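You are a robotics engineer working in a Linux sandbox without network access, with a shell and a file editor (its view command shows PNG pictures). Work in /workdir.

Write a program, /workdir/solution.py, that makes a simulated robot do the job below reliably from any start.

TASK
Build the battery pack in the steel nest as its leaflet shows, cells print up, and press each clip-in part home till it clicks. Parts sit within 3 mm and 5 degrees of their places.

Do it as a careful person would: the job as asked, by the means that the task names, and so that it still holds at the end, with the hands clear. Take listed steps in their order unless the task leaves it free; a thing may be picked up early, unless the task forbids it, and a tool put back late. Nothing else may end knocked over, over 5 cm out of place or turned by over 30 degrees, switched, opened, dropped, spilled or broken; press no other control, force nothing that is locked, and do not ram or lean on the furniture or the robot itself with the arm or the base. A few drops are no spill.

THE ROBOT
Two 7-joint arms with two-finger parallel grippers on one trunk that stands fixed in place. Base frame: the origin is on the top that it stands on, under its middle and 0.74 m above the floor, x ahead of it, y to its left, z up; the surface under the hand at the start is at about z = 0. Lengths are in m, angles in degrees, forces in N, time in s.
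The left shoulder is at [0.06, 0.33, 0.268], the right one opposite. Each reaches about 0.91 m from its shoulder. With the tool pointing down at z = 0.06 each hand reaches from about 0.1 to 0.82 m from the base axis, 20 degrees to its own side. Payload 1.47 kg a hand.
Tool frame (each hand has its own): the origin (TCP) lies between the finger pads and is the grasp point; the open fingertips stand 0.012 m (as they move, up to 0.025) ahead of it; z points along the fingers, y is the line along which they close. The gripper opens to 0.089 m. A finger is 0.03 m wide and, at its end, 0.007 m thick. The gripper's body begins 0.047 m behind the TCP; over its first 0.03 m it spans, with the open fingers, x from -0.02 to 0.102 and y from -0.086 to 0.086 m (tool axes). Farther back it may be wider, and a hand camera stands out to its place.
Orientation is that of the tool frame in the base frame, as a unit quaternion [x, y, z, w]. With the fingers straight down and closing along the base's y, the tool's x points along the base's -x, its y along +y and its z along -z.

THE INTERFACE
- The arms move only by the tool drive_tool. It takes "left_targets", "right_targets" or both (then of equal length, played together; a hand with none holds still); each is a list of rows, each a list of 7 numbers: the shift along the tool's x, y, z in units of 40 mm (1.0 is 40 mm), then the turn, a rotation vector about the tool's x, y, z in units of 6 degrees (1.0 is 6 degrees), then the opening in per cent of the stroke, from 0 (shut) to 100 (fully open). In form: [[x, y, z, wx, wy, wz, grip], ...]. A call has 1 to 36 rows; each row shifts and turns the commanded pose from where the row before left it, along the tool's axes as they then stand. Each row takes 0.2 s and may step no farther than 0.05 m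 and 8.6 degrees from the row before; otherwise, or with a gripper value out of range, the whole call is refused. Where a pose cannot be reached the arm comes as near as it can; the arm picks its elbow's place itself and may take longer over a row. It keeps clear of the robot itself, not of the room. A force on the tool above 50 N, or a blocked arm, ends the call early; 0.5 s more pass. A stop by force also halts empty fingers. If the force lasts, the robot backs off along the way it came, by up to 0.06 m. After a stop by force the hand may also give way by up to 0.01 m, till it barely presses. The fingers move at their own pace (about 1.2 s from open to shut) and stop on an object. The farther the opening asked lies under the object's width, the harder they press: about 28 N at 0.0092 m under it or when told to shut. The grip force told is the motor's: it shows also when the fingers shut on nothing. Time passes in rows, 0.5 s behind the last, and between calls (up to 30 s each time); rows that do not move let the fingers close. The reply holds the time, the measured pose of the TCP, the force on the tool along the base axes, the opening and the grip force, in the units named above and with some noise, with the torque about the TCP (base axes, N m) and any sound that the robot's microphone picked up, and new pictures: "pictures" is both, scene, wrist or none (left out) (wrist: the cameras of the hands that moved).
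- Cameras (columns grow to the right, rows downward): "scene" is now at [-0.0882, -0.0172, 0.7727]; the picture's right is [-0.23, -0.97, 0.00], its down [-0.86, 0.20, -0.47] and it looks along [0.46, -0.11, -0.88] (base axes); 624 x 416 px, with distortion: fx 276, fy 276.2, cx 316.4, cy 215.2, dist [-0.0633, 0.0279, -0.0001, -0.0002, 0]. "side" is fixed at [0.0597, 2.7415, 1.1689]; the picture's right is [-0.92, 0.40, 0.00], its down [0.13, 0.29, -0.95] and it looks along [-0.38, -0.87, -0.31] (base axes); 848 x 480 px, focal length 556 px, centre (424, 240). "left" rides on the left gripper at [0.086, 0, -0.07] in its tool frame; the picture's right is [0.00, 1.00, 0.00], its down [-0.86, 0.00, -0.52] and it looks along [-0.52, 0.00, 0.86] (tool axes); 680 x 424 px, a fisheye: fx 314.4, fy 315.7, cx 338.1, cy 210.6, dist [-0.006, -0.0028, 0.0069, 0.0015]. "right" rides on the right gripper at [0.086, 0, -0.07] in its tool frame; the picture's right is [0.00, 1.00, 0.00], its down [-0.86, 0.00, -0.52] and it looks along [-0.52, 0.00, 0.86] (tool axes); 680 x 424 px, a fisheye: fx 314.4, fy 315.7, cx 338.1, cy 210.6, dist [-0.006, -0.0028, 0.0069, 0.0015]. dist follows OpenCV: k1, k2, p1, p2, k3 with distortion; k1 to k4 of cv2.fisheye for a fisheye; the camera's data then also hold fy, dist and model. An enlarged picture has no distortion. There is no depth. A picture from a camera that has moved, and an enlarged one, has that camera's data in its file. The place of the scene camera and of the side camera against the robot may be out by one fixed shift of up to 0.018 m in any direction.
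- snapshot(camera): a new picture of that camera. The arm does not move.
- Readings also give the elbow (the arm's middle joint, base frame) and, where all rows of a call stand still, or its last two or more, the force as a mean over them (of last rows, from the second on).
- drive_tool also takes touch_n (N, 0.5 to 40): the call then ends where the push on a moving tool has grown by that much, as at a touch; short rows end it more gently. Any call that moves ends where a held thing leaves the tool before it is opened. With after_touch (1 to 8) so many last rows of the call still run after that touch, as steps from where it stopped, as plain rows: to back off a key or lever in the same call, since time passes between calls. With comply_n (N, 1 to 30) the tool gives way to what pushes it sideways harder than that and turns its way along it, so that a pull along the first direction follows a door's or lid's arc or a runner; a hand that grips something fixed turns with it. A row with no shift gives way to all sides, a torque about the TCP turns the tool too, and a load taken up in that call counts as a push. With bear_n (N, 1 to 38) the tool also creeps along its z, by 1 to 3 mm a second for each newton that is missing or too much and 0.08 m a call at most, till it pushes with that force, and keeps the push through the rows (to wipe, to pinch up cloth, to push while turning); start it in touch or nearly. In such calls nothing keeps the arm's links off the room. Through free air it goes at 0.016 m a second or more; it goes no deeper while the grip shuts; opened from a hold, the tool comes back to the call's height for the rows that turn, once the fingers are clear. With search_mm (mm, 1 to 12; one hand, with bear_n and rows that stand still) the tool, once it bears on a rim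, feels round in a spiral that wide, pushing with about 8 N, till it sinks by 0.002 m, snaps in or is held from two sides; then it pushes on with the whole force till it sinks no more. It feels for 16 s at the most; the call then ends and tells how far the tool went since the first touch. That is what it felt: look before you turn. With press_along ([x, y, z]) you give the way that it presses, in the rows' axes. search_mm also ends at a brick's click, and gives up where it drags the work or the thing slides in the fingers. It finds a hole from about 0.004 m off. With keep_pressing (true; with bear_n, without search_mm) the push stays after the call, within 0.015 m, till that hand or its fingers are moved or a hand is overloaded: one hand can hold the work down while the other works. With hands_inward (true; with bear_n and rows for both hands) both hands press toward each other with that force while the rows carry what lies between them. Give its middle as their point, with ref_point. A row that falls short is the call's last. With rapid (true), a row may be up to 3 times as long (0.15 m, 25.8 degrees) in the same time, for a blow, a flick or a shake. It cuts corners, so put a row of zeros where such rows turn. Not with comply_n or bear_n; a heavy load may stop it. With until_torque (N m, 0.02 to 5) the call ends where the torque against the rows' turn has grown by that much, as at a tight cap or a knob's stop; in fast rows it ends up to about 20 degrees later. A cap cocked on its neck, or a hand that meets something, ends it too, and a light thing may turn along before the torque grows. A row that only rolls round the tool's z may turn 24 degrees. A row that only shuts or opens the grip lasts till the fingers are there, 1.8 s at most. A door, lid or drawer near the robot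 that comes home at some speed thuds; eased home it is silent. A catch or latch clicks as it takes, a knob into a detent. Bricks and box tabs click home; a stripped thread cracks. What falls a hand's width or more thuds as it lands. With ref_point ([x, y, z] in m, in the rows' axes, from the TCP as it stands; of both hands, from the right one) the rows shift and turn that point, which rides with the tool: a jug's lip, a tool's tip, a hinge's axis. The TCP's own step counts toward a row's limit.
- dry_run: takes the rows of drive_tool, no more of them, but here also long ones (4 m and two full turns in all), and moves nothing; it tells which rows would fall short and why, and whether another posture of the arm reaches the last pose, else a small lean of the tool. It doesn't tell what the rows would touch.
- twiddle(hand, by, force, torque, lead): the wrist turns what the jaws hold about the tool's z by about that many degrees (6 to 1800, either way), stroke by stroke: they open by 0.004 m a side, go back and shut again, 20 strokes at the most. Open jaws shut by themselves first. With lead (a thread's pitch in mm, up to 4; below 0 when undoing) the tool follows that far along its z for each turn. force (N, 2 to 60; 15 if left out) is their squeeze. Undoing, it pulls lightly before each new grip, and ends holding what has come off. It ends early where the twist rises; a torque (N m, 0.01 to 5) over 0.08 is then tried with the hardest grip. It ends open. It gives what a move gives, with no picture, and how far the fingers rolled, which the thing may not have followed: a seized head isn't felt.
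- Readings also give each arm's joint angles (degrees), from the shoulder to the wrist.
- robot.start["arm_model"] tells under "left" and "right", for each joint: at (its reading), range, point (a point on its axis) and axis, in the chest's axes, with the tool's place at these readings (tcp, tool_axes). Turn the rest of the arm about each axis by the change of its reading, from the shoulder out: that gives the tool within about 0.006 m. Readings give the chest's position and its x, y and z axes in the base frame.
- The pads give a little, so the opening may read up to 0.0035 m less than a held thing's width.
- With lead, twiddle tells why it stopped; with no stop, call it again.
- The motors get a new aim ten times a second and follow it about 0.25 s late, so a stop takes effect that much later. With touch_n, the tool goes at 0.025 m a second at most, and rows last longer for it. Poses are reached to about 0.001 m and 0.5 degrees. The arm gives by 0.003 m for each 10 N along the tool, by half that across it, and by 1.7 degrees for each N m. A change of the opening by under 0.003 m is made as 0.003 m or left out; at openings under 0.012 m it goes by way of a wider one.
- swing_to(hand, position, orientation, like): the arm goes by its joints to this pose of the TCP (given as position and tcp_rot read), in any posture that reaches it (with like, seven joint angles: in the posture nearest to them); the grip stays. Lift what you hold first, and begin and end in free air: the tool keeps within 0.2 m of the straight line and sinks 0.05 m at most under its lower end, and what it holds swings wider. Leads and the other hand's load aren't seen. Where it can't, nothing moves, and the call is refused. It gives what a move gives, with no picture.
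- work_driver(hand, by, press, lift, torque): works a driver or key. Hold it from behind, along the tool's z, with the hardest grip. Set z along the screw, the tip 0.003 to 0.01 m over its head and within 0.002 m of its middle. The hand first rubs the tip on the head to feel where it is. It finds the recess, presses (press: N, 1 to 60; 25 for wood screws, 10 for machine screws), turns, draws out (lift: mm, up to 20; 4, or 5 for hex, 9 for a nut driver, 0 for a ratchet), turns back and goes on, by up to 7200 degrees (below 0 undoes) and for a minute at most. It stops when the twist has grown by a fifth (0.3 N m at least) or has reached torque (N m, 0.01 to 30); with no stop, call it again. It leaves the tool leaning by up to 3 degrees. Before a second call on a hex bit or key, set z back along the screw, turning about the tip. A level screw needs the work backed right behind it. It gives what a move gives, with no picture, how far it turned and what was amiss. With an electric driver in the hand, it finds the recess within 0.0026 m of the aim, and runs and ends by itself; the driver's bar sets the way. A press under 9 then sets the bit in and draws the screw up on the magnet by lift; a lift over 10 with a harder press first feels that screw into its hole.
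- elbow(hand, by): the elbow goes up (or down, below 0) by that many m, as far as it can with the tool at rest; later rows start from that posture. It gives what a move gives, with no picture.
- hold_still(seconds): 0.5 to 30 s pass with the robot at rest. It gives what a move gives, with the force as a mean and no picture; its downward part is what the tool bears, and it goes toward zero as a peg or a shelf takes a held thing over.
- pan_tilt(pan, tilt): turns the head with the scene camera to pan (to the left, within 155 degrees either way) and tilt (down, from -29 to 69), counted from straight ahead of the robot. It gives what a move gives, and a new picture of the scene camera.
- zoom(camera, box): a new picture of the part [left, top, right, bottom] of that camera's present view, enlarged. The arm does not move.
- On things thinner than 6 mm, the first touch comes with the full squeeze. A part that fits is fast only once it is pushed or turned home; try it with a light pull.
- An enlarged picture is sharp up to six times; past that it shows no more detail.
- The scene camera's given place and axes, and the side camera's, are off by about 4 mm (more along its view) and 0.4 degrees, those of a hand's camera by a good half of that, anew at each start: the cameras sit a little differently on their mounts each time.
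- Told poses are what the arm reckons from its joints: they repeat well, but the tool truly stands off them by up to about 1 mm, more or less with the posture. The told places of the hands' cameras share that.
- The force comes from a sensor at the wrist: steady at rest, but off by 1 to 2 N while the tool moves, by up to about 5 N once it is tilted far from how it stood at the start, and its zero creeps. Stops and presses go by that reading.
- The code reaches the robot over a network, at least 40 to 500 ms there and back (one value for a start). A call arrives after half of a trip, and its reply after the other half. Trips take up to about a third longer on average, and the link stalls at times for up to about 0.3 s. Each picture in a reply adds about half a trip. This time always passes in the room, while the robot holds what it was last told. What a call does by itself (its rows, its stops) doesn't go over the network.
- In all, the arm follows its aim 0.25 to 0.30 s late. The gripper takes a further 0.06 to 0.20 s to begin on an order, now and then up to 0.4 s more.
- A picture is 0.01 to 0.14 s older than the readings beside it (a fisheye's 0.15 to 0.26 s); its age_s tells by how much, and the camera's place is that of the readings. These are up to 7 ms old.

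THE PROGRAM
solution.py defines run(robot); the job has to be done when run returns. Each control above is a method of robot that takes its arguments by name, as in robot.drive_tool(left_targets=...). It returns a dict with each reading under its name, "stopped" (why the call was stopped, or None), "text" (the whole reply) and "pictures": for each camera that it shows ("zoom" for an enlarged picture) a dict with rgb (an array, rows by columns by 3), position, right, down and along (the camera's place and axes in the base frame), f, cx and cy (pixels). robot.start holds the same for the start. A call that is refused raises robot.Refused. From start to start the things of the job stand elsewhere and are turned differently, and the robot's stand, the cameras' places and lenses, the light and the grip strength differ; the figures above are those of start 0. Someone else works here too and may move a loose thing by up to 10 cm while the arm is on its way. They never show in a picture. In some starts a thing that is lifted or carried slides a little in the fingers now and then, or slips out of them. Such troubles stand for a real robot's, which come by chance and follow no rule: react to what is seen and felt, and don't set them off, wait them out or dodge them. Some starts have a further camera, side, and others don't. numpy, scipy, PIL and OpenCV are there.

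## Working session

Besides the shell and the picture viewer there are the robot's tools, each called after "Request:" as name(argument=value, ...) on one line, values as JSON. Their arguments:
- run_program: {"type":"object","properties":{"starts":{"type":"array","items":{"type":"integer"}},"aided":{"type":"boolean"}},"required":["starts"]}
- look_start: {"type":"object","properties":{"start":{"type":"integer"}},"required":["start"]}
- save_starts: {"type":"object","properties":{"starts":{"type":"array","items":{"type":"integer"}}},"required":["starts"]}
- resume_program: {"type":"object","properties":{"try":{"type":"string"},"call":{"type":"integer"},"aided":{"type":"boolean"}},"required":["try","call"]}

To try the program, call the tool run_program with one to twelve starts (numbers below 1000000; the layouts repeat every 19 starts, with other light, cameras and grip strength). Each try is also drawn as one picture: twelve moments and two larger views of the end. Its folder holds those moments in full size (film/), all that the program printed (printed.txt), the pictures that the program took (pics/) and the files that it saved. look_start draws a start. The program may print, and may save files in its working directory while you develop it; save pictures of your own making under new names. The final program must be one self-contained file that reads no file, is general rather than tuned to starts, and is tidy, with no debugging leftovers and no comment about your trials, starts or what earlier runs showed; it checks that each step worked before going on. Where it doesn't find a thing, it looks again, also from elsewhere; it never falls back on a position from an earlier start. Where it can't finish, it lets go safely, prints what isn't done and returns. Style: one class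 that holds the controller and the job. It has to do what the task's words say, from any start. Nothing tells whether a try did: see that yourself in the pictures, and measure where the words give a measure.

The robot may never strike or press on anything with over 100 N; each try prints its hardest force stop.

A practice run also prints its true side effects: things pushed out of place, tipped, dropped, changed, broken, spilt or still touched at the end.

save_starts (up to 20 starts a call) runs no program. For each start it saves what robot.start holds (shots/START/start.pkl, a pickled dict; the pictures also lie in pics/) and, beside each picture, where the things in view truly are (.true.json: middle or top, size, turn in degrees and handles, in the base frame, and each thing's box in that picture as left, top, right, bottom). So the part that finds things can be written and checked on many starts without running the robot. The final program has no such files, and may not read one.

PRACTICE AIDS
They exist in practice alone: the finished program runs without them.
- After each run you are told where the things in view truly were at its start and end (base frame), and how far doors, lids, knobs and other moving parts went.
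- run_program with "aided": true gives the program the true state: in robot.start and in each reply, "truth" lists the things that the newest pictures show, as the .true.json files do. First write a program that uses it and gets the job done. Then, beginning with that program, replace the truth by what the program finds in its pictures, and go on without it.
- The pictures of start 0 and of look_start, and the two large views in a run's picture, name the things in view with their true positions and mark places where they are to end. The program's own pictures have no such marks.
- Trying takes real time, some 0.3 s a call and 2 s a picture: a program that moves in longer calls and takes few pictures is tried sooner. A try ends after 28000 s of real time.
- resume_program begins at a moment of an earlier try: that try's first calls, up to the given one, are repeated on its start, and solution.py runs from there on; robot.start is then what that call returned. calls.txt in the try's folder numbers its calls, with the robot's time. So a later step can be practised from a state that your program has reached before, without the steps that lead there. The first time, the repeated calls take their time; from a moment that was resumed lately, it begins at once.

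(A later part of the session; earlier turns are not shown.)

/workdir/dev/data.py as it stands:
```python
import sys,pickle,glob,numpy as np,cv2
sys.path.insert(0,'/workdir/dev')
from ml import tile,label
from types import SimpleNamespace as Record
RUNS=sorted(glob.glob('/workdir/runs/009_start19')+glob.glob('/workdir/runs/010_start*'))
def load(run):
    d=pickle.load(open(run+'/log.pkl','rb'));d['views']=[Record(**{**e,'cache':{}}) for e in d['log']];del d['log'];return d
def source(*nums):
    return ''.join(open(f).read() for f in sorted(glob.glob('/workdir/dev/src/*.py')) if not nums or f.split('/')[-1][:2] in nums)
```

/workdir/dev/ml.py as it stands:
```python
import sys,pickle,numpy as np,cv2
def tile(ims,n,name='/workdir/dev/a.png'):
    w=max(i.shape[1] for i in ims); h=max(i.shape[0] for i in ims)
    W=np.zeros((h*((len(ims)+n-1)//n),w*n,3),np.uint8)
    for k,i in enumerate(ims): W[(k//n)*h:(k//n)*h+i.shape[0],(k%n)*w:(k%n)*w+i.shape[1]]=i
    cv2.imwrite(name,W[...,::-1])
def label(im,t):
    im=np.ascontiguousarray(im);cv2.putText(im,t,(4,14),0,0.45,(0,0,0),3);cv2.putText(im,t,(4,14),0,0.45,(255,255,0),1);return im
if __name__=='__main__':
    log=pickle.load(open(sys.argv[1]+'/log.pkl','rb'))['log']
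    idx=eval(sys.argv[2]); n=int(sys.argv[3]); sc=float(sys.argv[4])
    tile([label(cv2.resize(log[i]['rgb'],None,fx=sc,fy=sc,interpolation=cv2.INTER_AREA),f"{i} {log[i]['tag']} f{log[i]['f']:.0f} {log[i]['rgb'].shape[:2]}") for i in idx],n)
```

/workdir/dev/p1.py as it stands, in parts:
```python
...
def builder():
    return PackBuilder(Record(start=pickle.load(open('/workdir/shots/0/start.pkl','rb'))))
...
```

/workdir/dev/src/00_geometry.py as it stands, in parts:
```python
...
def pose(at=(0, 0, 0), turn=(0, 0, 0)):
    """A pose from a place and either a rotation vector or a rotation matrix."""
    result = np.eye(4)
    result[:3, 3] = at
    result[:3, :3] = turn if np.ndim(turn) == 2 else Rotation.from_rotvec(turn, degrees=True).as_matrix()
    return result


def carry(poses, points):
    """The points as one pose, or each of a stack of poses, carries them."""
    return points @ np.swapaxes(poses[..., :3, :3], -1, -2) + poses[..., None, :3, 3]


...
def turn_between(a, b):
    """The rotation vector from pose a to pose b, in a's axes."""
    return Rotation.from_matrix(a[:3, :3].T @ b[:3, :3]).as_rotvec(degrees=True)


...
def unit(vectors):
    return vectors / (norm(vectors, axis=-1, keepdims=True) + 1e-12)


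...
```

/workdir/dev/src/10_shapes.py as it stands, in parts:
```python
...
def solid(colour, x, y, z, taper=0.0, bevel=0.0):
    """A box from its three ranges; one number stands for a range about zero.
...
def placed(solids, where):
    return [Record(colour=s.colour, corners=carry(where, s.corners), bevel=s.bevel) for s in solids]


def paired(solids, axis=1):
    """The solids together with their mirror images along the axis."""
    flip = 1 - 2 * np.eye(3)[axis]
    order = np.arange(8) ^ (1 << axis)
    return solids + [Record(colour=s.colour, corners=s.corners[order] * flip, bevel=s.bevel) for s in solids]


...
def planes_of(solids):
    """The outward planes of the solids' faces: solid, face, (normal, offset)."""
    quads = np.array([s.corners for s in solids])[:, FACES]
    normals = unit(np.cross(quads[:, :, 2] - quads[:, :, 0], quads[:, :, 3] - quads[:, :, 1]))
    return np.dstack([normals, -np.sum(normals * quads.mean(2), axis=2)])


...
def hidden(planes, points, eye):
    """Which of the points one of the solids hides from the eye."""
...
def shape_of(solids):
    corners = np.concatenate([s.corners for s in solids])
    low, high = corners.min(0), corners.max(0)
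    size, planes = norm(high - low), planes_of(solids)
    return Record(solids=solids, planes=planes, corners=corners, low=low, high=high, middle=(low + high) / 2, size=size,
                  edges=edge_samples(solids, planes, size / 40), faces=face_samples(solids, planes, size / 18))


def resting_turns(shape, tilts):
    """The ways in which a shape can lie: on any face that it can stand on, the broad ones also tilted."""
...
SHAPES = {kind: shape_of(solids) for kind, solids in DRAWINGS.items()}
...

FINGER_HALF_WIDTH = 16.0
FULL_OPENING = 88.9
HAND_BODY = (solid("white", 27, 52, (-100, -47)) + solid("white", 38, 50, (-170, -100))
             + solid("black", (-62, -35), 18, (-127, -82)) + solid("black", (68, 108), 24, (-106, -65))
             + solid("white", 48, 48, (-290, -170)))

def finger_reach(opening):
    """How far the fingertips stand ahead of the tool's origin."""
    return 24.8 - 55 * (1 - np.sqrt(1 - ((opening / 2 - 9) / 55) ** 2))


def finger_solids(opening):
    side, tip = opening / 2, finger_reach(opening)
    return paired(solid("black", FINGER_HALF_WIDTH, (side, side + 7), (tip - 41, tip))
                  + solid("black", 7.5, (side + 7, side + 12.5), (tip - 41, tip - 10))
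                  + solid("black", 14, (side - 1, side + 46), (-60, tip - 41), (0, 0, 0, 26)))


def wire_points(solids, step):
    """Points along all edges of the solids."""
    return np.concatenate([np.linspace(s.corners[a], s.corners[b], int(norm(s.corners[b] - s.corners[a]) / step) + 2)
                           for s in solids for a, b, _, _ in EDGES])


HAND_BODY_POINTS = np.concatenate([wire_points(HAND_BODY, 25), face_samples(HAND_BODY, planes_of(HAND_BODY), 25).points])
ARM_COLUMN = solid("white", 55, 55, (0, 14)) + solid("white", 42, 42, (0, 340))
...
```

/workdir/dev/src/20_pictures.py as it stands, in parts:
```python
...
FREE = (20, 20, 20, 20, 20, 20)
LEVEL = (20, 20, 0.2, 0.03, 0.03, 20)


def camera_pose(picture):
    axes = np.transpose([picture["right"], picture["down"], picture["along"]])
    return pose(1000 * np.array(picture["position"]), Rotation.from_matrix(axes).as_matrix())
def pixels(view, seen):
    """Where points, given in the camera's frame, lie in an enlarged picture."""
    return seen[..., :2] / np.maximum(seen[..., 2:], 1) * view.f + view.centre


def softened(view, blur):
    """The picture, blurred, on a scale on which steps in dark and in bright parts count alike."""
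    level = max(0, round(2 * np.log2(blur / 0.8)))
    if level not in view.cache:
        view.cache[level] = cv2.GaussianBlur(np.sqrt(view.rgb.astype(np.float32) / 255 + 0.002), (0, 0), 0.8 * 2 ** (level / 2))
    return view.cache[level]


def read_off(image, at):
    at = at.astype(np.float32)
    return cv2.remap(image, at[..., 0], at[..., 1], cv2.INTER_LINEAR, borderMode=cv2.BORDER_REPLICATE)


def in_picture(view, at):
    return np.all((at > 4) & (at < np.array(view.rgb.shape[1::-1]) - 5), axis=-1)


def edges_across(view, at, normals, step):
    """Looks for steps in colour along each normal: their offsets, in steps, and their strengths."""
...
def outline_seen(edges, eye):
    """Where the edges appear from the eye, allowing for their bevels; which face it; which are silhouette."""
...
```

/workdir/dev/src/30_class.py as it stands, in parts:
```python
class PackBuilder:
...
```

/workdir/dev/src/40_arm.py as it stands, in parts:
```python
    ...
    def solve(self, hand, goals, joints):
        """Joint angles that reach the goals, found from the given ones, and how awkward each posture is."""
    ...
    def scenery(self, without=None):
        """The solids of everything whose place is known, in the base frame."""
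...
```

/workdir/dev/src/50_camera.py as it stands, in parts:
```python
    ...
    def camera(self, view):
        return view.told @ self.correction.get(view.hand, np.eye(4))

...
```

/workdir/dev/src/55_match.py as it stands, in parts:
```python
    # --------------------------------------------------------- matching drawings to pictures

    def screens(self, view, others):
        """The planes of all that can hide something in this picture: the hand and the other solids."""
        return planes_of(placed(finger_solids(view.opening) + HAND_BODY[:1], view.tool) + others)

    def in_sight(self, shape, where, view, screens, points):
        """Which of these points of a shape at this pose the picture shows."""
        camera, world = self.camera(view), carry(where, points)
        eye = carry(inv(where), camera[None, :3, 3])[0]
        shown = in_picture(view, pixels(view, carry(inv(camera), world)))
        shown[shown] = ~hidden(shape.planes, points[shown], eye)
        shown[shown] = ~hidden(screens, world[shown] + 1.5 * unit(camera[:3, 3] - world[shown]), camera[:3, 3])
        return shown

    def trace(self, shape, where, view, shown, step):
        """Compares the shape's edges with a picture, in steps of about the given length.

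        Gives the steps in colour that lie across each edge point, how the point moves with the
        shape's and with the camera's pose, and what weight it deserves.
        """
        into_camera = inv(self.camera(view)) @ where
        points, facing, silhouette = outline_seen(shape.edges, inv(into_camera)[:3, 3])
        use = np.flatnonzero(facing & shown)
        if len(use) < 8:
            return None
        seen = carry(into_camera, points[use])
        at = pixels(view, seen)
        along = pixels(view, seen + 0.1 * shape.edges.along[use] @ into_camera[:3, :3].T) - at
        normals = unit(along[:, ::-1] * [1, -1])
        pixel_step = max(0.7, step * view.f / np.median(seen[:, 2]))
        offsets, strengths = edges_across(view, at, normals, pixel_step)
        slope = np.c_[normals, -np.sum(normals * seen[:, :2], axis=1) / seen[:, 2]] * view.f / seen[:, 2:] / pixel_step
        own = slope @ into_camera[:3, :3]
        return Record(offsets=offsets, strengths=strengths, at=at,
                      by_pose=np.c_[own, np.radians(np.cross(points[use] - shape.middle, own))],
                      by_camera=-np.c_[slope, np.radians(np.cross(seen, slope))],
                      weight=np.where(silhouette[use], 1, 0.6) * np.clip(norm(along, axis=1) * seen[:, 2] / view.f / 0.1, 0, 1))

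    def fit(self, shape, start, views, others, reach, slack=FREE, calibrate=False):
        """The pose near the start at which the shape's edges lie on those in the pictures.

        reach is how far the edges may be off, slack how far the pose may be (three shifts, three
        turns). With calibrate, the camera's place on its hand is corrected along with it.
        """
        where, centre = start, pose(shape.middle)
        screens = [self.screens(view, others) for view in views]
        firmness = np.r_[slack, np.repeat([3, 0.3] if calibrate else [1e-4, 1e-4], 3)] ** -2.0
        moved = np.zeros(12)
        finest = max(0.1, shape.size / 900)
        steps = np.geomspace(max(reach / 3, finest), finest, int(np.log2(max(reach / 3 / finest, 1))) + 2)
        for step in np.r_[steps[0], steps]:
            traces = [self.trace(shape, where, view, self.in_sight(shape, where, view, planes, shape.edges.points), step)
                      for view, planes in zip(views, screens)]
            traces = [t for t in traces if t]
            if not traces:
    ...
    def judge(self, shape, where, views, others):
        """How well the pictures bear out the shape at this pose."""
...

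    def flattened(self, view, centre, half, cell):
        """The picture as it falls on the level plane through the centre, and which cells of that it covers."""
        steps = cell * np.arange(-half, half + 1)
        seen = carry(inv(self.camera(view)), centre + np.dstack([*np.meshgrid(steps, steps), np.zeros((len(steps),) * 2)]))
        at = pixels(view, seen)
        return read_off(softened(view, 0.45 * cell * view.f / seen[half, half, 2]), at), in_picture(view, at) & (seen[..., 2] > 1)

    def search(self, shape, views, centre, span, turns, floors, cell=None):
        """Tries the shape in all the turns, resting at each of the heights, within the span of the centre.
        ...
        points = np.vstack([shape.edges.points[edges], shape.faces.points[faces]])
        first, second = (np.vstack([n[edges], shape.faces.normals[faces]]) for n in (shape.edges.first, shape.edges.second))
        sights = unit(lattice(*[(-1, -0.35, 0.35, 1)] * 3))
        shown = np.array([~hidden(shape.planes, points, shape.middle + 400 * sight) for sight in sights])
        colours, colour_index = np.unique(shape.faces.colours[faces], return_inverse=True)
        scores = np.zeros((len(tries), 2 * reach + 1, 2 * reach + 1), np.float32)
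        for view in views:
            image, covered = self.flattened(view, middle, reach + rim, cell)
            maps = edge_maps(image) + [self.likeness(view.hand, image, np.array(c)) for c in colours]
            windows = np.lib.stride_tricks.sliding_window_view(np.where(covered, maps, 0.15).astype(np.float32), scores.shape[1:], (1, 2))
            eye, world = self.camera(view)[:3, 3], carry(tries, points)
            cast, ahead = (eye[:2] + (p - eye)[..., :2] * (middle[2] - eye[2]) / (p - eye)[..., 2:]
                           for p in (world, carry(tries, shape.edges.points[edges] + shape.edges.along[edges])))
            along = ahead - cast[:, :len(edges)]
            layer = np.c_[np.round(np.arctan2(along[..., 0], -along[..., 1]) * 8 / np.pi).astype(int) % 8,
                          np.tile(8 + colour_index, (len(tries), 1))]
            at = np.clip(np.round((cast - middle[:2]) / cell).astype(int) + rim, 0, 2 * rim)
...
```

View /workdir/dev/a.png

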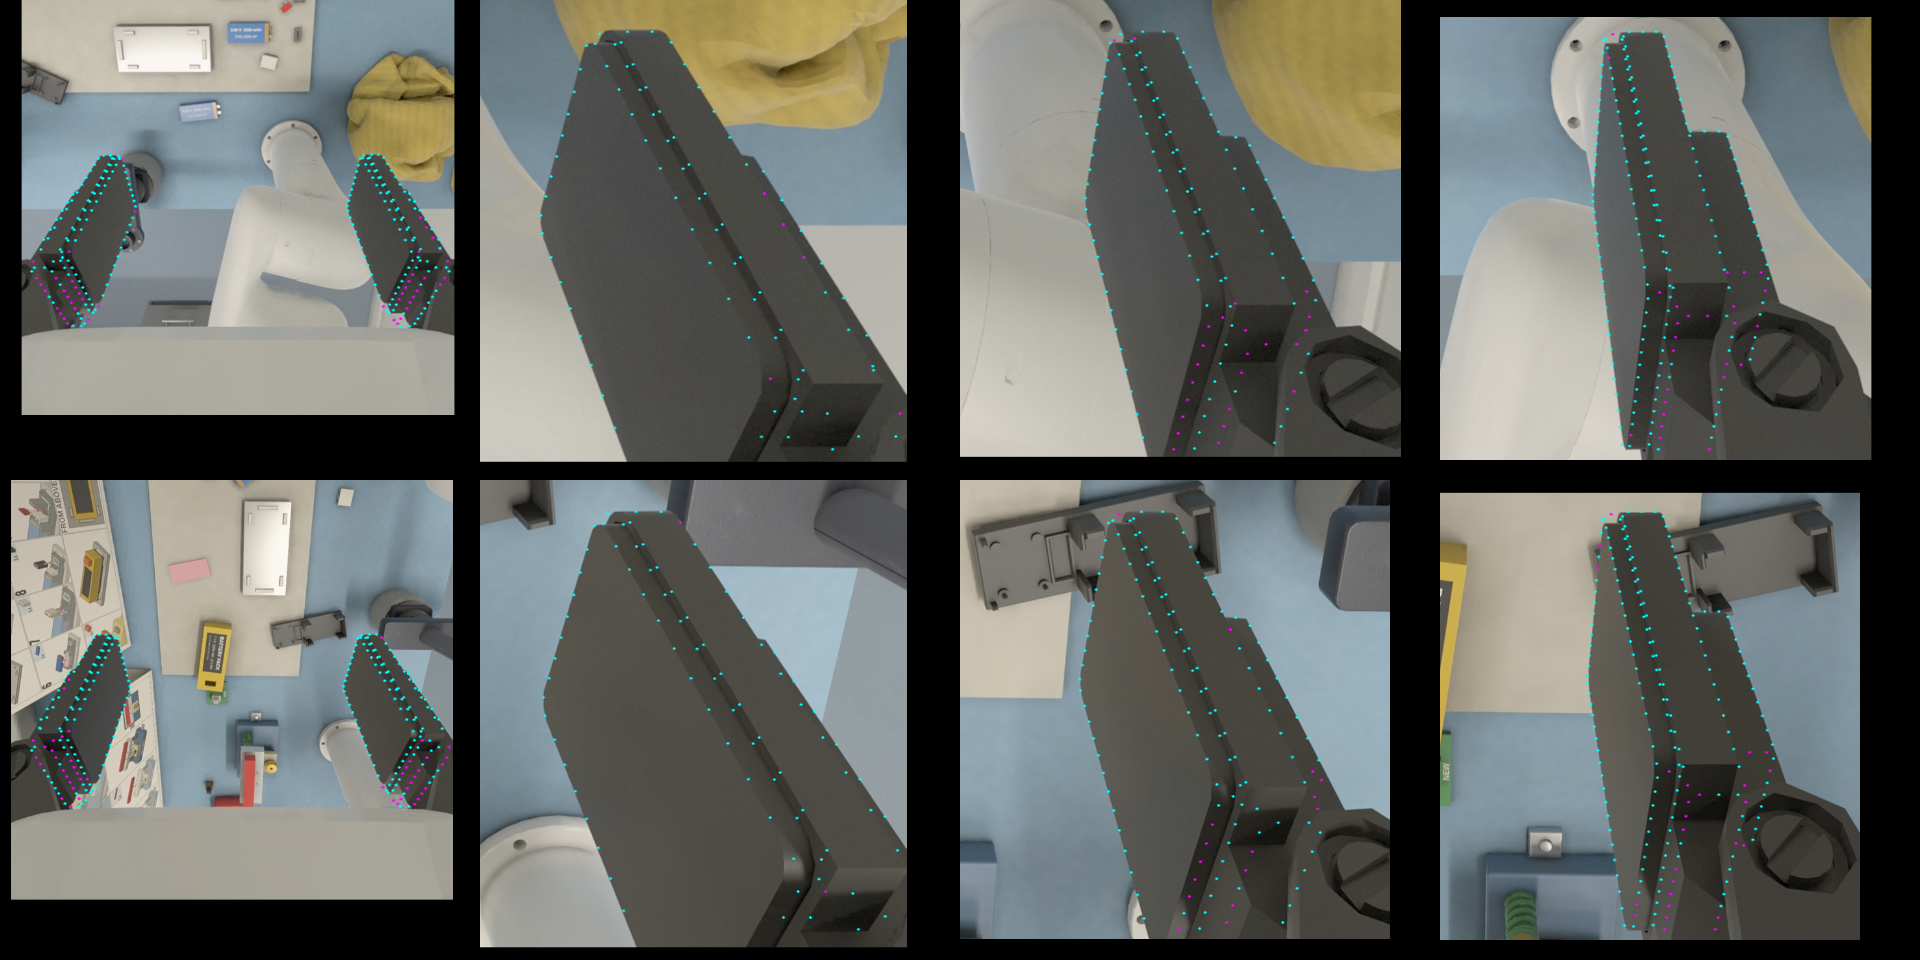

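```bash
cd /workdir/dev; python3 - <<'E'
s=open('src/10_shapes.py').read()
a=s.index('def finger_reach');b=s.index('def wire_points')
s=s[:a]+'''def finger_reach(opening):
    """How far the fingertips stand ahead of the tool's origin."""
    return 24.05 - 55 * (1 - np.sqrt(1 - ((opening / 2 - 9) / 55) ** 2))


def fingertips(opening):
    """The pad, the plate and the rib of each finger."""
    side, tip = opening / 2, finger_reach(opening)
    return paired(solid("black", PAD_HALF_WIDTH, (side - 0.1, side + 2.1), (tip - PAD_LENGTH, tip), bevel=0.4)
                  + solid("black", 15.5, (side + 2.1, side + 7.1), (tip - PAD_LENGTH, tip - 0.9))
                  + solid("black", 7.6, (side + 7.1, side + 14), (tip - PAD_LENGTH, tip - 10.3)))


def finger_solids(opening):
    side, root = opening / 2, finger_reach(opening) - PAD_LENGTH
    return fingertips(opening) + paired(solid("black", 14, (side + 1, side + 46), (-60, root), (0, 0, 0, 26)))


'''+s[b:]
s=s.replace("FINGER_HALF_WIDTH = 16.0\n","PAD_HALF_WIDTH = 14.7\nPAD_LENGTH = 38.8\n")
open('src/10_shapes.py','w').write(s)
s=open('src/55_match.py').read()
s=s.replace("np.repeat([3, 0.3] if calibrate","np.repeat([2.5, 0.2] if calibrate")
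open('src/55_match.py','w').write(s)
E
cat > p5.py <<'E'
from p1 import *
cal=pickle.load(open('cal.pkl','rb'));key={k[-2:]:k for k in cal}
F=shape_of(fingertips(FULL_OPENING));out={}
for run in sorted(glob.glob('../runs/011_*')):
    V=load(run)['views'];res=[]
    for sub,reach in (([0,1],4),([0],3),([0],5),([0],8)):
        b=builder();M=b.mount['right'];tip=carry(inv(M),np.array([[0,0,20.]]))
        b.screens=lambda v,o:planes_of(placed(finger_solids(v.opening)[6:]+HAND_BODY[:1],v.tool))
        vs=[V[i] for i in sub]
        b.fit(F,V[0].tool,vs,[],reach,[1e-4]*6,True);C=b.correction['right'];res.append((carry(M@C,tip)[0],b.judge(F,V[0].tool,vs,[]).edges,C))
    print(run[-2:],res[0][0],turn_between(np.eye(4),res[0][2]),*[f'{r[0]-res[0][0]} {r[1]:.2f}' for r in res[1:]])
    k=key[run[-2:]];d=load(k);b=builder();b.correction['right']=res[0][2]
    N=b.fit(SHAPES['nest'],d['nest'],d['views'][9:13],[],5,(20,20,20,.03,.03,20));print('    nest',(inv(d['nest'])@N)[:3,3],turn_between(d['nest'],N)[2].round(2),round(b.judge(SHAPES['nest'],N,d['views'][9:13],[]).edges,2))
    out[k]=dict(nest=N,cal=res[0][2])
out[key['37']]=cal[key['37']];pickle.dump(out,open('cal2.pkl','wb'))
E
python3 p5.py
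```

```text
19 [ 0.08 -3.49 20.6 ] [0.06 0.   0.28] [ 0.02 -0.01  0.02] 0.79 [ 0.02 -0.01  0.01] 0.79 [ 0.02 -0.01  0.01] 0.79
    nest [-1.13 -0.17  1.62] 0.36 0.62
20 [ 0.46 -0.61 18.72] [ 0.15 -0.02 -0.03] [-0.04 -0.01 -0.03] 0.76 [-0.04 -0.02  0.07] 0.76 [-0.04 -0.    0.04] 0.76
    nest [0.3  0.22 0.88] 0.44 0.63
21 [ 1.57 -0.96 22.01] [ 0.15 -0.01 -0.09] [-0.03  0.01  0.01] 0.81 [-0.02  0.01  0.03] 0.81 [-0.02  0.   -0.02] 0.81
    nest [ 0.3   1.03 -2.99] 0.06 0.76
23 [ 1.26 -1.18 17.88] [0.04 0.04 0.02] [-0.   -0.03  0.03] 0.75 [ 0.   -0.02  0.03] 0.75 [ 0.   -0.02  0.01] 0.76
    nest [-0.31  0.71 -0.18] 0.34 0.66
24 [ 2.64 -0.56 18.61] [0.09 0.04 0.1 ] [-0.04 -0.03  0.05] 0.77 [-0.04 -0.03  0.06] 0.77 [-0.03 -0.05  0.01] 0.78
    nest [-0.65  0.79 -1.57] 0.17 0.72
25 [-1.09  1.58 20.75] [ 0.13  0.13 -0.01] [-0.04 -0.02  0.05] 0.80 [-0.05 -0.02  0.06] 0.80 [-0.05 -0.02  0.08] 0.79
    nest [-0.62  0.06 -0.29] 0.05 0.82
27 [ 0.29  0.7  19.38] [ 0.13 -0.02  0.03] [-0.04 -0.03  0.06] 0.82 [-0.05 -0.03  0.1 ] 0.83 [-0.05 -0.03  0.08] 0.82
    nest [ 0.28  1.04 -1.27] 0.22 0.71
28 [ 0.67  0.05 19.1 ] [0.05 0.   0.04] [-0.03 -0.04  0.08] 0.76 [-0.03 -0.04  0.07] 0.76 [-0.03 -0.04  0.08] 0.76
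    nest [-0.93  0.61 -4.  ] 0.07 0.65
30 [ 1.36 -2.52 18.59] [ 0.01 -0.01 -0.05] [ 0.   -0.02 -0.01] 0.80 [-0.   -0.02  0.01] 0.80 [-0.   -0.01  0.03] 0.80
    nest [-1.27 -1.64 -3.29] -0.23 0.63
31 [-2.98 -1.26 22.8 ] [ 0.07  0.1  -0.06] [-0.01 -0.02  0.03] 0.84 [-0.01 -0.02  0.03] 0.84 [-0.01 -0.02  0.01] 0.84
    nest [-0.96  1.26 -1.06] 0.01 0.81
33 [ 0.9   0.36 15.15] [-0.03  0.01 -0.03] [-0.02 -0.04  0.17] 0.79 [-0.03 -0.04  0.17] 0.79 [-0.03 -0.04  0.18] 0.80
    nest [ 0.05 -1.07 -0.71] -0.06 0.61
36 [ 0.17  2.4  17.1 ] [0.03 0.17 0.04] [-0.03 -0.01  0.27] 0.78 [-0.03 -0.01  0.27] 0.78 [-0.03 -0.    0.26] 0.78
    nest [ 0.63 -0.32 -0.49] 0.08 0.76
```

```bash
cd /workdir/dev; cp src/55_match.py old55.py; python3 - <<'E'
s=open('src/55_match.py').read()
tail=s[s.index('    def flattened'):].replace('self.camera(view)','view.camera').replace("self.likeness(view.hand, image,","self.likeness(view, image,")
head='''    # --------------------------------------------------------- matching drawings to pictures

    def screens(self, view, others):
        """The planes of all that can hide something in this picture: the hand and the other solids."""
        return planes_of(placed(view.screens, view.tool) + others)

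    def in_sight(self, shape, where, view, screens, points):
        """Which of these points of a shape at this pose the picture shows."""
        eye, world = view.camera[:3, 3], carry(where, points)
        shown = in_picture(view, pixels(view, carry(inv(view.camera), world)))
        shown[shown] = ~hidden(shape.planes, points[shown], carry(inv(where), eye[None])[0])
        shown[shown] = ~hidden(screens, world[shown] + 1.5 * unit(eye - world[shown]), eye)
        return shown

    def trace(self, shape, where, view, shown, step):
        """Compares the shape's edges with a picture, in steps of about the given length.

        Gives the steps in colour that lie across each edge point, how the point moves with the
        shape's and with the camera's pose, and what weight it deserves.
        """
        into_camera = inv(view.camera) @ where
        points, facing, silhouette = outline_seen(shape.edges, inv(into_camera)[:3, 3])
        use = np.flatnonzero(facing & shown)
        if len(use) < 8:
            return None
        seen = carry(into_camera, points[use])
        at = pixels(view, seen)
        along = pixels(view, seen + 0.1 * shape.edges.along[use] @ into_camera[:3, :3].T) - at
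        normals = unit(along[:, ::-1] * [1, -1])
        pixel_step = max(0.7, step * view.f / np.median(seen[:, 2]))
        offsets, strengths = edges_across(view, at, normals, pixel_step)
        slope = np.c_[normals, -np.sum(normals * seen[:, :2], axis=1) / seen[:, 2]] * view.f / seen[:, 2:] / pixel_step
        own = slope @ into_camera[:3, :3]
        return Record(offsets=offsets, strengths=strengths, at=at,
                      by_pose=np.c_[own, np.radians(np.cross(points[use] - shape.middle, own))],
                      by_camera=-np.c_[slope, np.radians(np.cross(seen, slope))],
                      weight=np.where(silhouette[use], 1, 0.6) * np.clip(norm(along, axis=1) * seen[:, 2] / view.f / 0.1, 0, 1))

    def fit(self, shape, start, views, others, reach, slack=FREE, play=CAMERA_PLAY):
        """Finds the pose near the start at which the shape's edges lie on those in the pictures, and judges it.

        reach is how far the edges may be off; slack is how far the pose may be, and play how far
        each camera's (three shifts, three turns).
        """
        where, centre, views = start, pose(shape.middle), [Record(**vars(view)) for view in views]
        screens = [self.screens(view, others) for view in views]
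        firmness = np.r_[slack, np.tile(play, len(views))] ** -2.0
        moved = np.zeros(len(firmness))
        finest = max(0.1, shape.size / 900)
        steps = np.geomspace(max(reach / 3, finest), finest, int(np.log2(max(reach / 3 / finest, 1))) + 2)
        for step in np.r_[steps[0], steps]:
            traces = [(self.trace(shape, where, view, self.in_sight(shape, where, view, planes, shape.edges.points), step), own)
                      for view, planes, own in zip(views, screens, np.eye(len(views)))]
            traces = [(t, own) for t, own in traces if t]
            if not traces:
                break
            slopes = np.vstack([np.c_[t.by_pose, np.kron(own, t.by_camera)] for t, own in traces])
            offsets, strengths, weight = (np.concatenate([getattr(t, key) for t, _ in traces]) for key in ("offsets", "strengths", "weight"))
            change = np.zeros(len(firmness))
            for width in np.geomspace(3, 1, 7):
                share = strengths * np.exp(-0.5 * ((offsets - (slopes @ change)[:, None]) / width) ** 2)
                total = share.sum(1)
                trust = 0.15 * weight * total / (total + 0.2) / width ** 2
                aimed = np.sum(share * offsets, axis=1) / (total + 1e-9)
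                change = np.linalg.solve(slopes.T @ (trust[:, None] * slopes) + np.diag(firmness),
                                         slopes.T @ (trust * aimed) - firmness * moved)
            moved += change
            where = where @ centre @ pose(change[:3], change[3:6]) @ inv(centre)
            for view, nudge in zip(views, change[6:].reshape(-1, 6)):
                view.camera = view.camera @ pose(nudge[:3], nudge[3:])
        match = self.judge(shape, where, views, screens)
        match.strain = firmness @ moved ** 2
        return match

    def judge(self, shape, where, views, screens):
        """How well the pictures bear out the shape at this pose."""
        support, weight = [np.zeros(0)], [np.zeros(0)]
        agreement, area, colours = [np.zeros(0)], [np.zeros(0)], [np.zeros(0, str)]
        faces = shape.faces
        for view, planes in zip(views, screens):
            trace = self.trace(shape, where, view, self.in_sight(shape, where, view, planes, shape.edges.points), shape.size / 300)
            if trace:
                support.append(np.max(trace.strengths * np.exp(-0.5 * (trace.offsets / 1.3) ** 2), axis=1))
                weight.append(trace.weight)
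            into_camera = inv(view.camera) @ where
            facing = np.sum(unit(inv(into_camera)[:3, 3] - faces.points) * faces.normals, axis=1)
            use = np.flatnonzero((facing > 0.2) & self.in_sight(shape, where, view, planes, faces.points))
            if len(use):
                tones = read_off(softened(view, 1.5), pixels(view, carry(into_camera, faces.points[use]))[None])[0]
                agreement.append(self.likeness(view, tones, faces.colours[use]))
                area.append(faces.areas[use] * facing[use])
                colours.append(faces.colours[use])
        support, weight, agreement, area, colours = map(np.concatenate, (support, weight, agreement, area, colours))
        by_colour = {c: (area[colours == c].sum(), np.average(agreement[colours == c], weights=area[colours == c])) for c in set(colours)}
        return Record(pose=where, views=views, edges=support @ weight / (weight.sum() + 1), colour=agreement @ area / (area.sum() + 1),
                      evidence=(support - 0.3) @ weight / (120 * len(views)), by_colour=by_colour)

'''
open('src/55_match.py','w').write(head+tail)
s=open('src/20_pictures.py').read()
s=s.replace("LEVEL = (20, 20, 0.2, 0.03, 0.03, 20)\n","LEVEL = (20, 20, 0.2, 0.03, 0.03, 20)\nFIXED = (0.001,) * 6\nCAMERA_PLAY = (0.3, 0.3, 0.3, 0.25, 0.25, 0.15)\nMOUNT_PLAY = (2.5, 2.5, 3, 0.3, 0.3, 0.3)\n")
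open('src/20_pictures.py','w').write(s)
E
cat > p1.py <<'E'
from data import *
import time
exec(source('00','10','20','30','40','50','55'))
np.set_printoptions(suppress=True,linewidth=200,precision=2)
if not hasattr(PackBuilder,'likeness'): PackBuilder.likeness=lambda self,view,tones,colours: np.full(tones.shape[:-1],0.5,np.float32)
START=pickle.load(open('/workdir/shots/0/start.pkl','rb'))
def builder(): return PackBuilder(Record(start=START))
CAL=pickle.load(open('/workdir/dev/cal2.pkl','rb'))
def setup(run):
    d=load(run);b=builder();V=d['views']
    for v in V: v.camera=v.told@CAL[run]['cal'];v.screens=finger_solids(v.opening)+HAND_BODY[:1]
    b.nest=b.fit(SHAPES['nest'],d['nest'],V[9:13],[],5,LEVEL).pose
    return b,V,d
def overlay(b,shape,T,v,others=[],size=300,gam=0.8):
    tr=b.trace(shape,T,v,b.in_sight(shape,T,v,b.screens(v,others),shape.edges.points),shape.size/300)
    im=(255*(v.rgb/255.)**gam).astype(np.uint8)
    if tr is None: return cv2.resize(im,(size,size))
    c=(tr.at.min(0)+tr.at.max(0))/2;h=(tr.at.max(0)-tr.at.min(0)).max()/2*1.15;sc=size/2/h
    im=cv2.warpAffine(im,np.array([[sc,0,size/2-sc*c[0]],[0,sc,size/2-sc*c[1]]]),(size,size),flags=cv2.INTER_AREA)
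    sup=np.max(tr.strengths*np.exp(-0.5*(tr.offsets/1.3)**2),1)
    for q,s in zip((tr.at-c)*sc+size/2,sup): cv2.circle(im,(int(q[0]*16),int(q[1]*16)),12,(0,255,255) if s>0.25 else (255,0,255),-1,cv2.LINE_AA,4)
    return im
E
cat > p6.py <<'E'
from p1 import *
TURNS={k:resting_turns(s,(12,24)) for k,s in SHAPES.items()}
def distinct(shape,poses,n):
    out=[]
    for T in poses:
        if all(norm(carry(T,shape.corners[:8])-carry(U,shape.corners[:8]),axis=1).max()>0.2*shape.size for U in out): out.append(T)
        if len(out)==n: break
    return out
if __name__=='__main__':
  res={}
  for run in RUNS[int(sys.argv[1])::2]:
    b,V,d=setup(run);m=b.fit(SHAPES['nest'],b.nest,V[9:13],[],3,LEVEL);print(run[-2:],(inv(d['nest'])@b.nest)[:3,3],round(m.edges,2),round(m.strain,1),end=' | ')
    for i in range(13,33,2):
        kind=V[i].tag;sh=SHAPES[kind];t=time.time();others=b.scenery()
        sc,P=b.search(sh,V[i:i+2],V[i].target+[3,-3,0],10,TURNS[kind],(0,8) if kind not in('protection board','spacer pad') else (0,8,16));t1=time.time()-t
        ms=[b.fit(sh,T,V[i:i+2],others,sh.size/12) for T in distinct(sh,P,10)]
        ms.sort(key=lambda m:-m.edges)
        res[run,i]=[(m.pose,m.edges,[v.camera for v in m.views]) for m in ms]
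        print(f'{kind[-4:]} {ms[0].edges:.2f} {norm(carry(ms[0].pose,sh.middle[None])[0]-V[i].target):.1f} {t1:.1f}/{time.time()-t:.1f}',end=' ')
    print(flush=True)
  pickle.dump(res,open(f'fits{sys.argv[1]}.pkl','wb'))
E
export OMP_NUM_THREADS=1 OPENBLAS_NUM_THREADS=1; python3 p6.py 0 > o0.txt & python3 p6.py 1 > o1.txt; wait; cat o0.txt o1.txt
```

```text
19 [-1.31  0.41 -0.09] 0.83 8.1 | ssis 0.86 22.6 0.5/1.5 idge 0.73 5.7 0.4/1.0 over 0.96 2.1 0.3/1.2  pad 0.90 2.7 0.6/1.0 cell 0.90 2.0 0.4/1.0 oard 0.89 2.0 0.6/1.5  cap 0.87 1.8 0.4/0.9 lock 0.88 2.4 0.4/1.1 fuse 0.84 2.9 0.4/0.8 cell 0.87 1.1 0.3/0.9 
21 [ 0.09  1.27 -0.23] 0.85 8.9 | cell 0.84 1.7 0.3/0.8 ssis 0.80 1.3 0.3/1.3 fuse 0.85 1.4 0.4/0.7 over 0.97 0.7 0.3/1.3  pad 0.87 1.4 0.4/0.8 cell 0.90 1.6 0.3/0.8 oard 0.92 1.7 0.5/1.3 lock 0.84 1.8 0.3/1.0  cap 0.89 2.4 0.3/0.8 idge 0.86 5.5 0.4/0.9 
24 [-0.25  1.16 -0.31] 0.83 6.7 | ssis 0.82 23.6 0.3/1.5 over 0.96 1.2 0.3/1.2  pad 0.90 1.7 0.4/0.8 oard 0.91 1.6 0.5/1.2  cap 0.91 1.5 0.3/0.9 cell 0.90 1.6 0.3/0.8 lock 0.80 1.3 0.3/0.9 fuse 0.79 2.4 0.4/0.7 cell 0.84 2.1 0.3/1.0 idge 0.79 5.5 0.4/1.0 
27 [-0.47  0.63 -0.29] 0.85 7.3 | cell 0.85 1.4 0.3/0.8 idge 0.71 5.1 0.3/0.9 ssis 0.81 1.6 0.3/1.3 over 0.97 2.0 0.3/1.2  pad 0.94 2.1 0.4/0.8 cell 0.89 2.6 0.3/0.9 oard 0.92 1.3 0.5/1.2  cap 0.87 2.4 0.3/0.8 lock 0.87 2.2 0.3/1.2 fuse 0.87 1.9 0.4/0.8 
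30 [-0.42 -0.07 -0.35] 0.86 18.8 | ssis 0.78 23.3 0.4/1.5 idge 0.71 5.7 0.3/0.9 over 0.97 3.1 0.3/1.2  pad 0.87 1.6 0.4/0.8 cell 0.85 2.1 0.3/0.8 oard 0.88 1.3 0.5/1.3 cell 0.87 1.9 0.3/0.8 fuse 0.78 1.4 0.4/0.8 lock 0.45 6.9 0.4/1.0  cap 0.90 2.3 0.5/1.1 
33 [ 0.18 -0.98 -0.54] 0.82 15.4 | ssis 0.60 16.4 0.3/1.3 over 0.96 1.3 0.3/1.2 cell 0.87 0.9 0.3/0.8  pad 0.88 2.0 0.4/0.8 cell 0.86 1.0 0.3/0.8 oard 0.76 9.2 0.5/1.2 lock 0.89 1.5 0.3/1.1  cap 0.86 2.7 0.3/0.8 fuse 0.81 1.0 0.4/0.7 idge 0.79 4.2 0.3/0.9 
37 [ 0.09  0.93 -0.07] 0.83 1.8 | ssis 0.81 21.8 0.3/1.4  pad 0.95 1.3 0.4/0.9 lock 0.84 2.1 0.3/1.0 over 0.97 0.8 0.3/1.1 oard 0.92 1.4 0.5/1.3 cell 0.90 1.5 0.3/0.8  cap 0.87 1.6 0.3/0.8 fuse 0.84 1.0 0.4/0.7 cell 0.83 1.0 0.3/0.8 idge 0.53 2.2 0.4/0.9 
20 [-0.76 -0.91 -0.39] 0.83 15.5 | ssis 0.80 1.2 0.5/1.6 cell 0.86 1.2 0.4/0.9 over 0.95 1.2 0.4/1.3 cell 0.84 1.2 0.4/0.9  pad 0.86 1.6 0.5/0.9 idge 0.87 4.9 0.4/0.9 oard 0.80 9.4 0.6/1.4 fuse 0.80 1.2 0.4/0.8  cap 0.89 1.7 0.4/0.9 lock 0.81 0.9 0.4/1.2 
23 [-0.77  0.66 -0.45] 0.83 8.1 | ssis 0.82 23.0 0.3/1.4 cell 0.88 1.0 0.3/0.8 over 0.96 1.7 0.4/1.3  pad 0.81 2.6 0.7/1.1 idge 0.78 4.0 0.3/0.9 cell 0.90 2.5 0.3/0.8 oard 0.91 1.5 0.5/1.3 fuse 0.79 2.6 0.4/0.8 lock 0.85 1.5 0.3/0.9  cap 0.77 4.3 0.5/1.1 
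25 [-0.93  0.19 -0.3 ] 0.86 4.6 | ssis 0.79 23.0 0.3/1.3 over 0.95 1.2 0.3/1.1 cell 0.89 0.6 0.3/0.9  pad 0.88 1.6 0.4/0.8 oard 0.91 1.0 0.5/1.2 fuse 0.76 1.4 0.4/0.9  cap 0.87 2.3 0.3/0.8 lock 0.83 1.2 0.3/1.0 cell 0.89 1.6 0.3/0.8 idge 0.82 5.5 0.4/1.0 
28 [-0.56  0.69 -0.16] 0.83 16.7 | ssis 0.82 1.4 0.3/1.5 over 0.96 1.7 0.3/1.1 oard 0.91 1.3 0.5/1.2  pad 0.86 2.1 0.4/0.8  cap 0.89 2.1 0.3/0.9 cell 0.89 2.6 0.3/0.8 lock 0.76 1.4 0.5/1.2 fuse 0.81 2.4 0.4/0.8 cell 0.86 1.0 0.3/0.8 idge 0.84 5.2 0.4/0.9 
31 [-0.7   1.06 -0.37] 0.86 4.1 | ssis 0.82 23.0 0.3/1.3 over 0.97 1.7 0.4/1.4 cell 0.87 1.4 0.3/0.8  pad 0.94 1.5 0.4/0.8 cell 0.87 1.5 0.3/0.8 oard 0.89 1.1 0.6/1.5  cap 0.89 1.6 0.4/0.9 fuse 0.79 1.5 0.4/0.8 lock 0.82 1.4 0.3/1.1 idge 0.91 5.4 0.4/0.9 
36 [ 0.46 -0.91 -0.6 ] 0.84 11.7 | idge 0.76 5.0 0.3/0.9 ssis 0.79 1.6 0.3/1.4 over 0.96 1.5 0.3/1.2  pad 0.88 1.9 0.4/0.8 oard 0.76 9.8 0.5/1.2 cell 0.88 2.0 0.3/0.8 lock 0.82 0.8 0.3/1.0 fuse 0.79 1.9 0.4/0.7  cap 0.87 2.2 0.3/0.8 cell 0.81 1.1 0.3/0.8 
```

```bash
cd /workdir/dev; cat > p7.py <<'E'
from p1 import *
res={**pickle.load(open('fits0.pkl','rb')),**pickle.load(open('fits1.pkl','rb'))}
def show(sel,size=240,n=8):
    ims=[];last=None
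    for r,kind,rank in sel:
        run=[x for x in RUNS if x[-2:]==r][0]
        if run!=last: b,V,d=setup(run);last=run
        i=[i for i in range(13,33,2) if V[i].tag.endswith(kind)][0];sh=SHAPES[V[i].tag];T,e,C=res[run,i][rank]
        for k in (0,1):
            V[i+k].camera=C[k];ims.append(label(overlay(b,sh,T,V[i+k],b.scenery(),size,0.6),f'{r} e{e:.2f} up{T[2,2]:.2f} low{carry(T,sh.corners)[:,2].min():.1f}'))
        print(r,kind,carry(T,sh.middle[None])[0]-V[i].target,np.array([x[1] for x in res[run,i]]))
    tile(ims,n)
if __name__=='__main__': show(eval(sys.argv[1]),*map(int,sys.argv[2:]))
E
python3 p7.py "[('19','ssis',0),('19','idge',0),('21','ssis',0),('21','idge',0),('30','lock',0),('33','ssis',0),('33','oard',0),('37','idge',0),('23','cap',0)]" 310 6
```

```text
19 ssis [  0.19   1.81 -22.55] [0.86 0.84 0.44 0.44 0.43 0.41 0.41 0.37 0.34 0.32]
19 idge [1.78 1.74 5.11] [0.73 0.73 0.7  0.7  0.7  0.54 0.54 0.53 0.53 0.49]
21 ssis [ 0.95  0.32 -0.84] [0.8  0.42 0.42 0.41 0.38 0.33 0.32 0.31 0.3  0.28]
21 idge [2.14 1.8  4.71] [0.86 0.86 0.86 0.81 0.81 0.66 0.66 0.66 0.62 0.62]
30 lock [-0.92 -4.53 -5.09] [0.45 0.45 0.45 0.45 0.44 0.44 0.44 0.39 0.37 0.37]
33 ssis [ -0.68  -4.26 -15.83] [0.6  0.57 0.47 0.42 0.42 0.39 0.38 0.37 0.33 0.33]
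33 oard [-1.21 -0.38 -9.15] [0.76 0.72 0.6  0.6  0.6  0.58 0.57 0.57 0.56 0.38]
37 idge [ 0.36 -2.08 -0.45] [0.53 0.51 0.51 0.49 0.45 0.45 0.45 0.45 0.41 0.38]
23 cap [-0.81  2.42 -3.44] [0.77 0.77 0.77 0.77 0.77 0.77 0.76 0.76 0.63 0.53]
```

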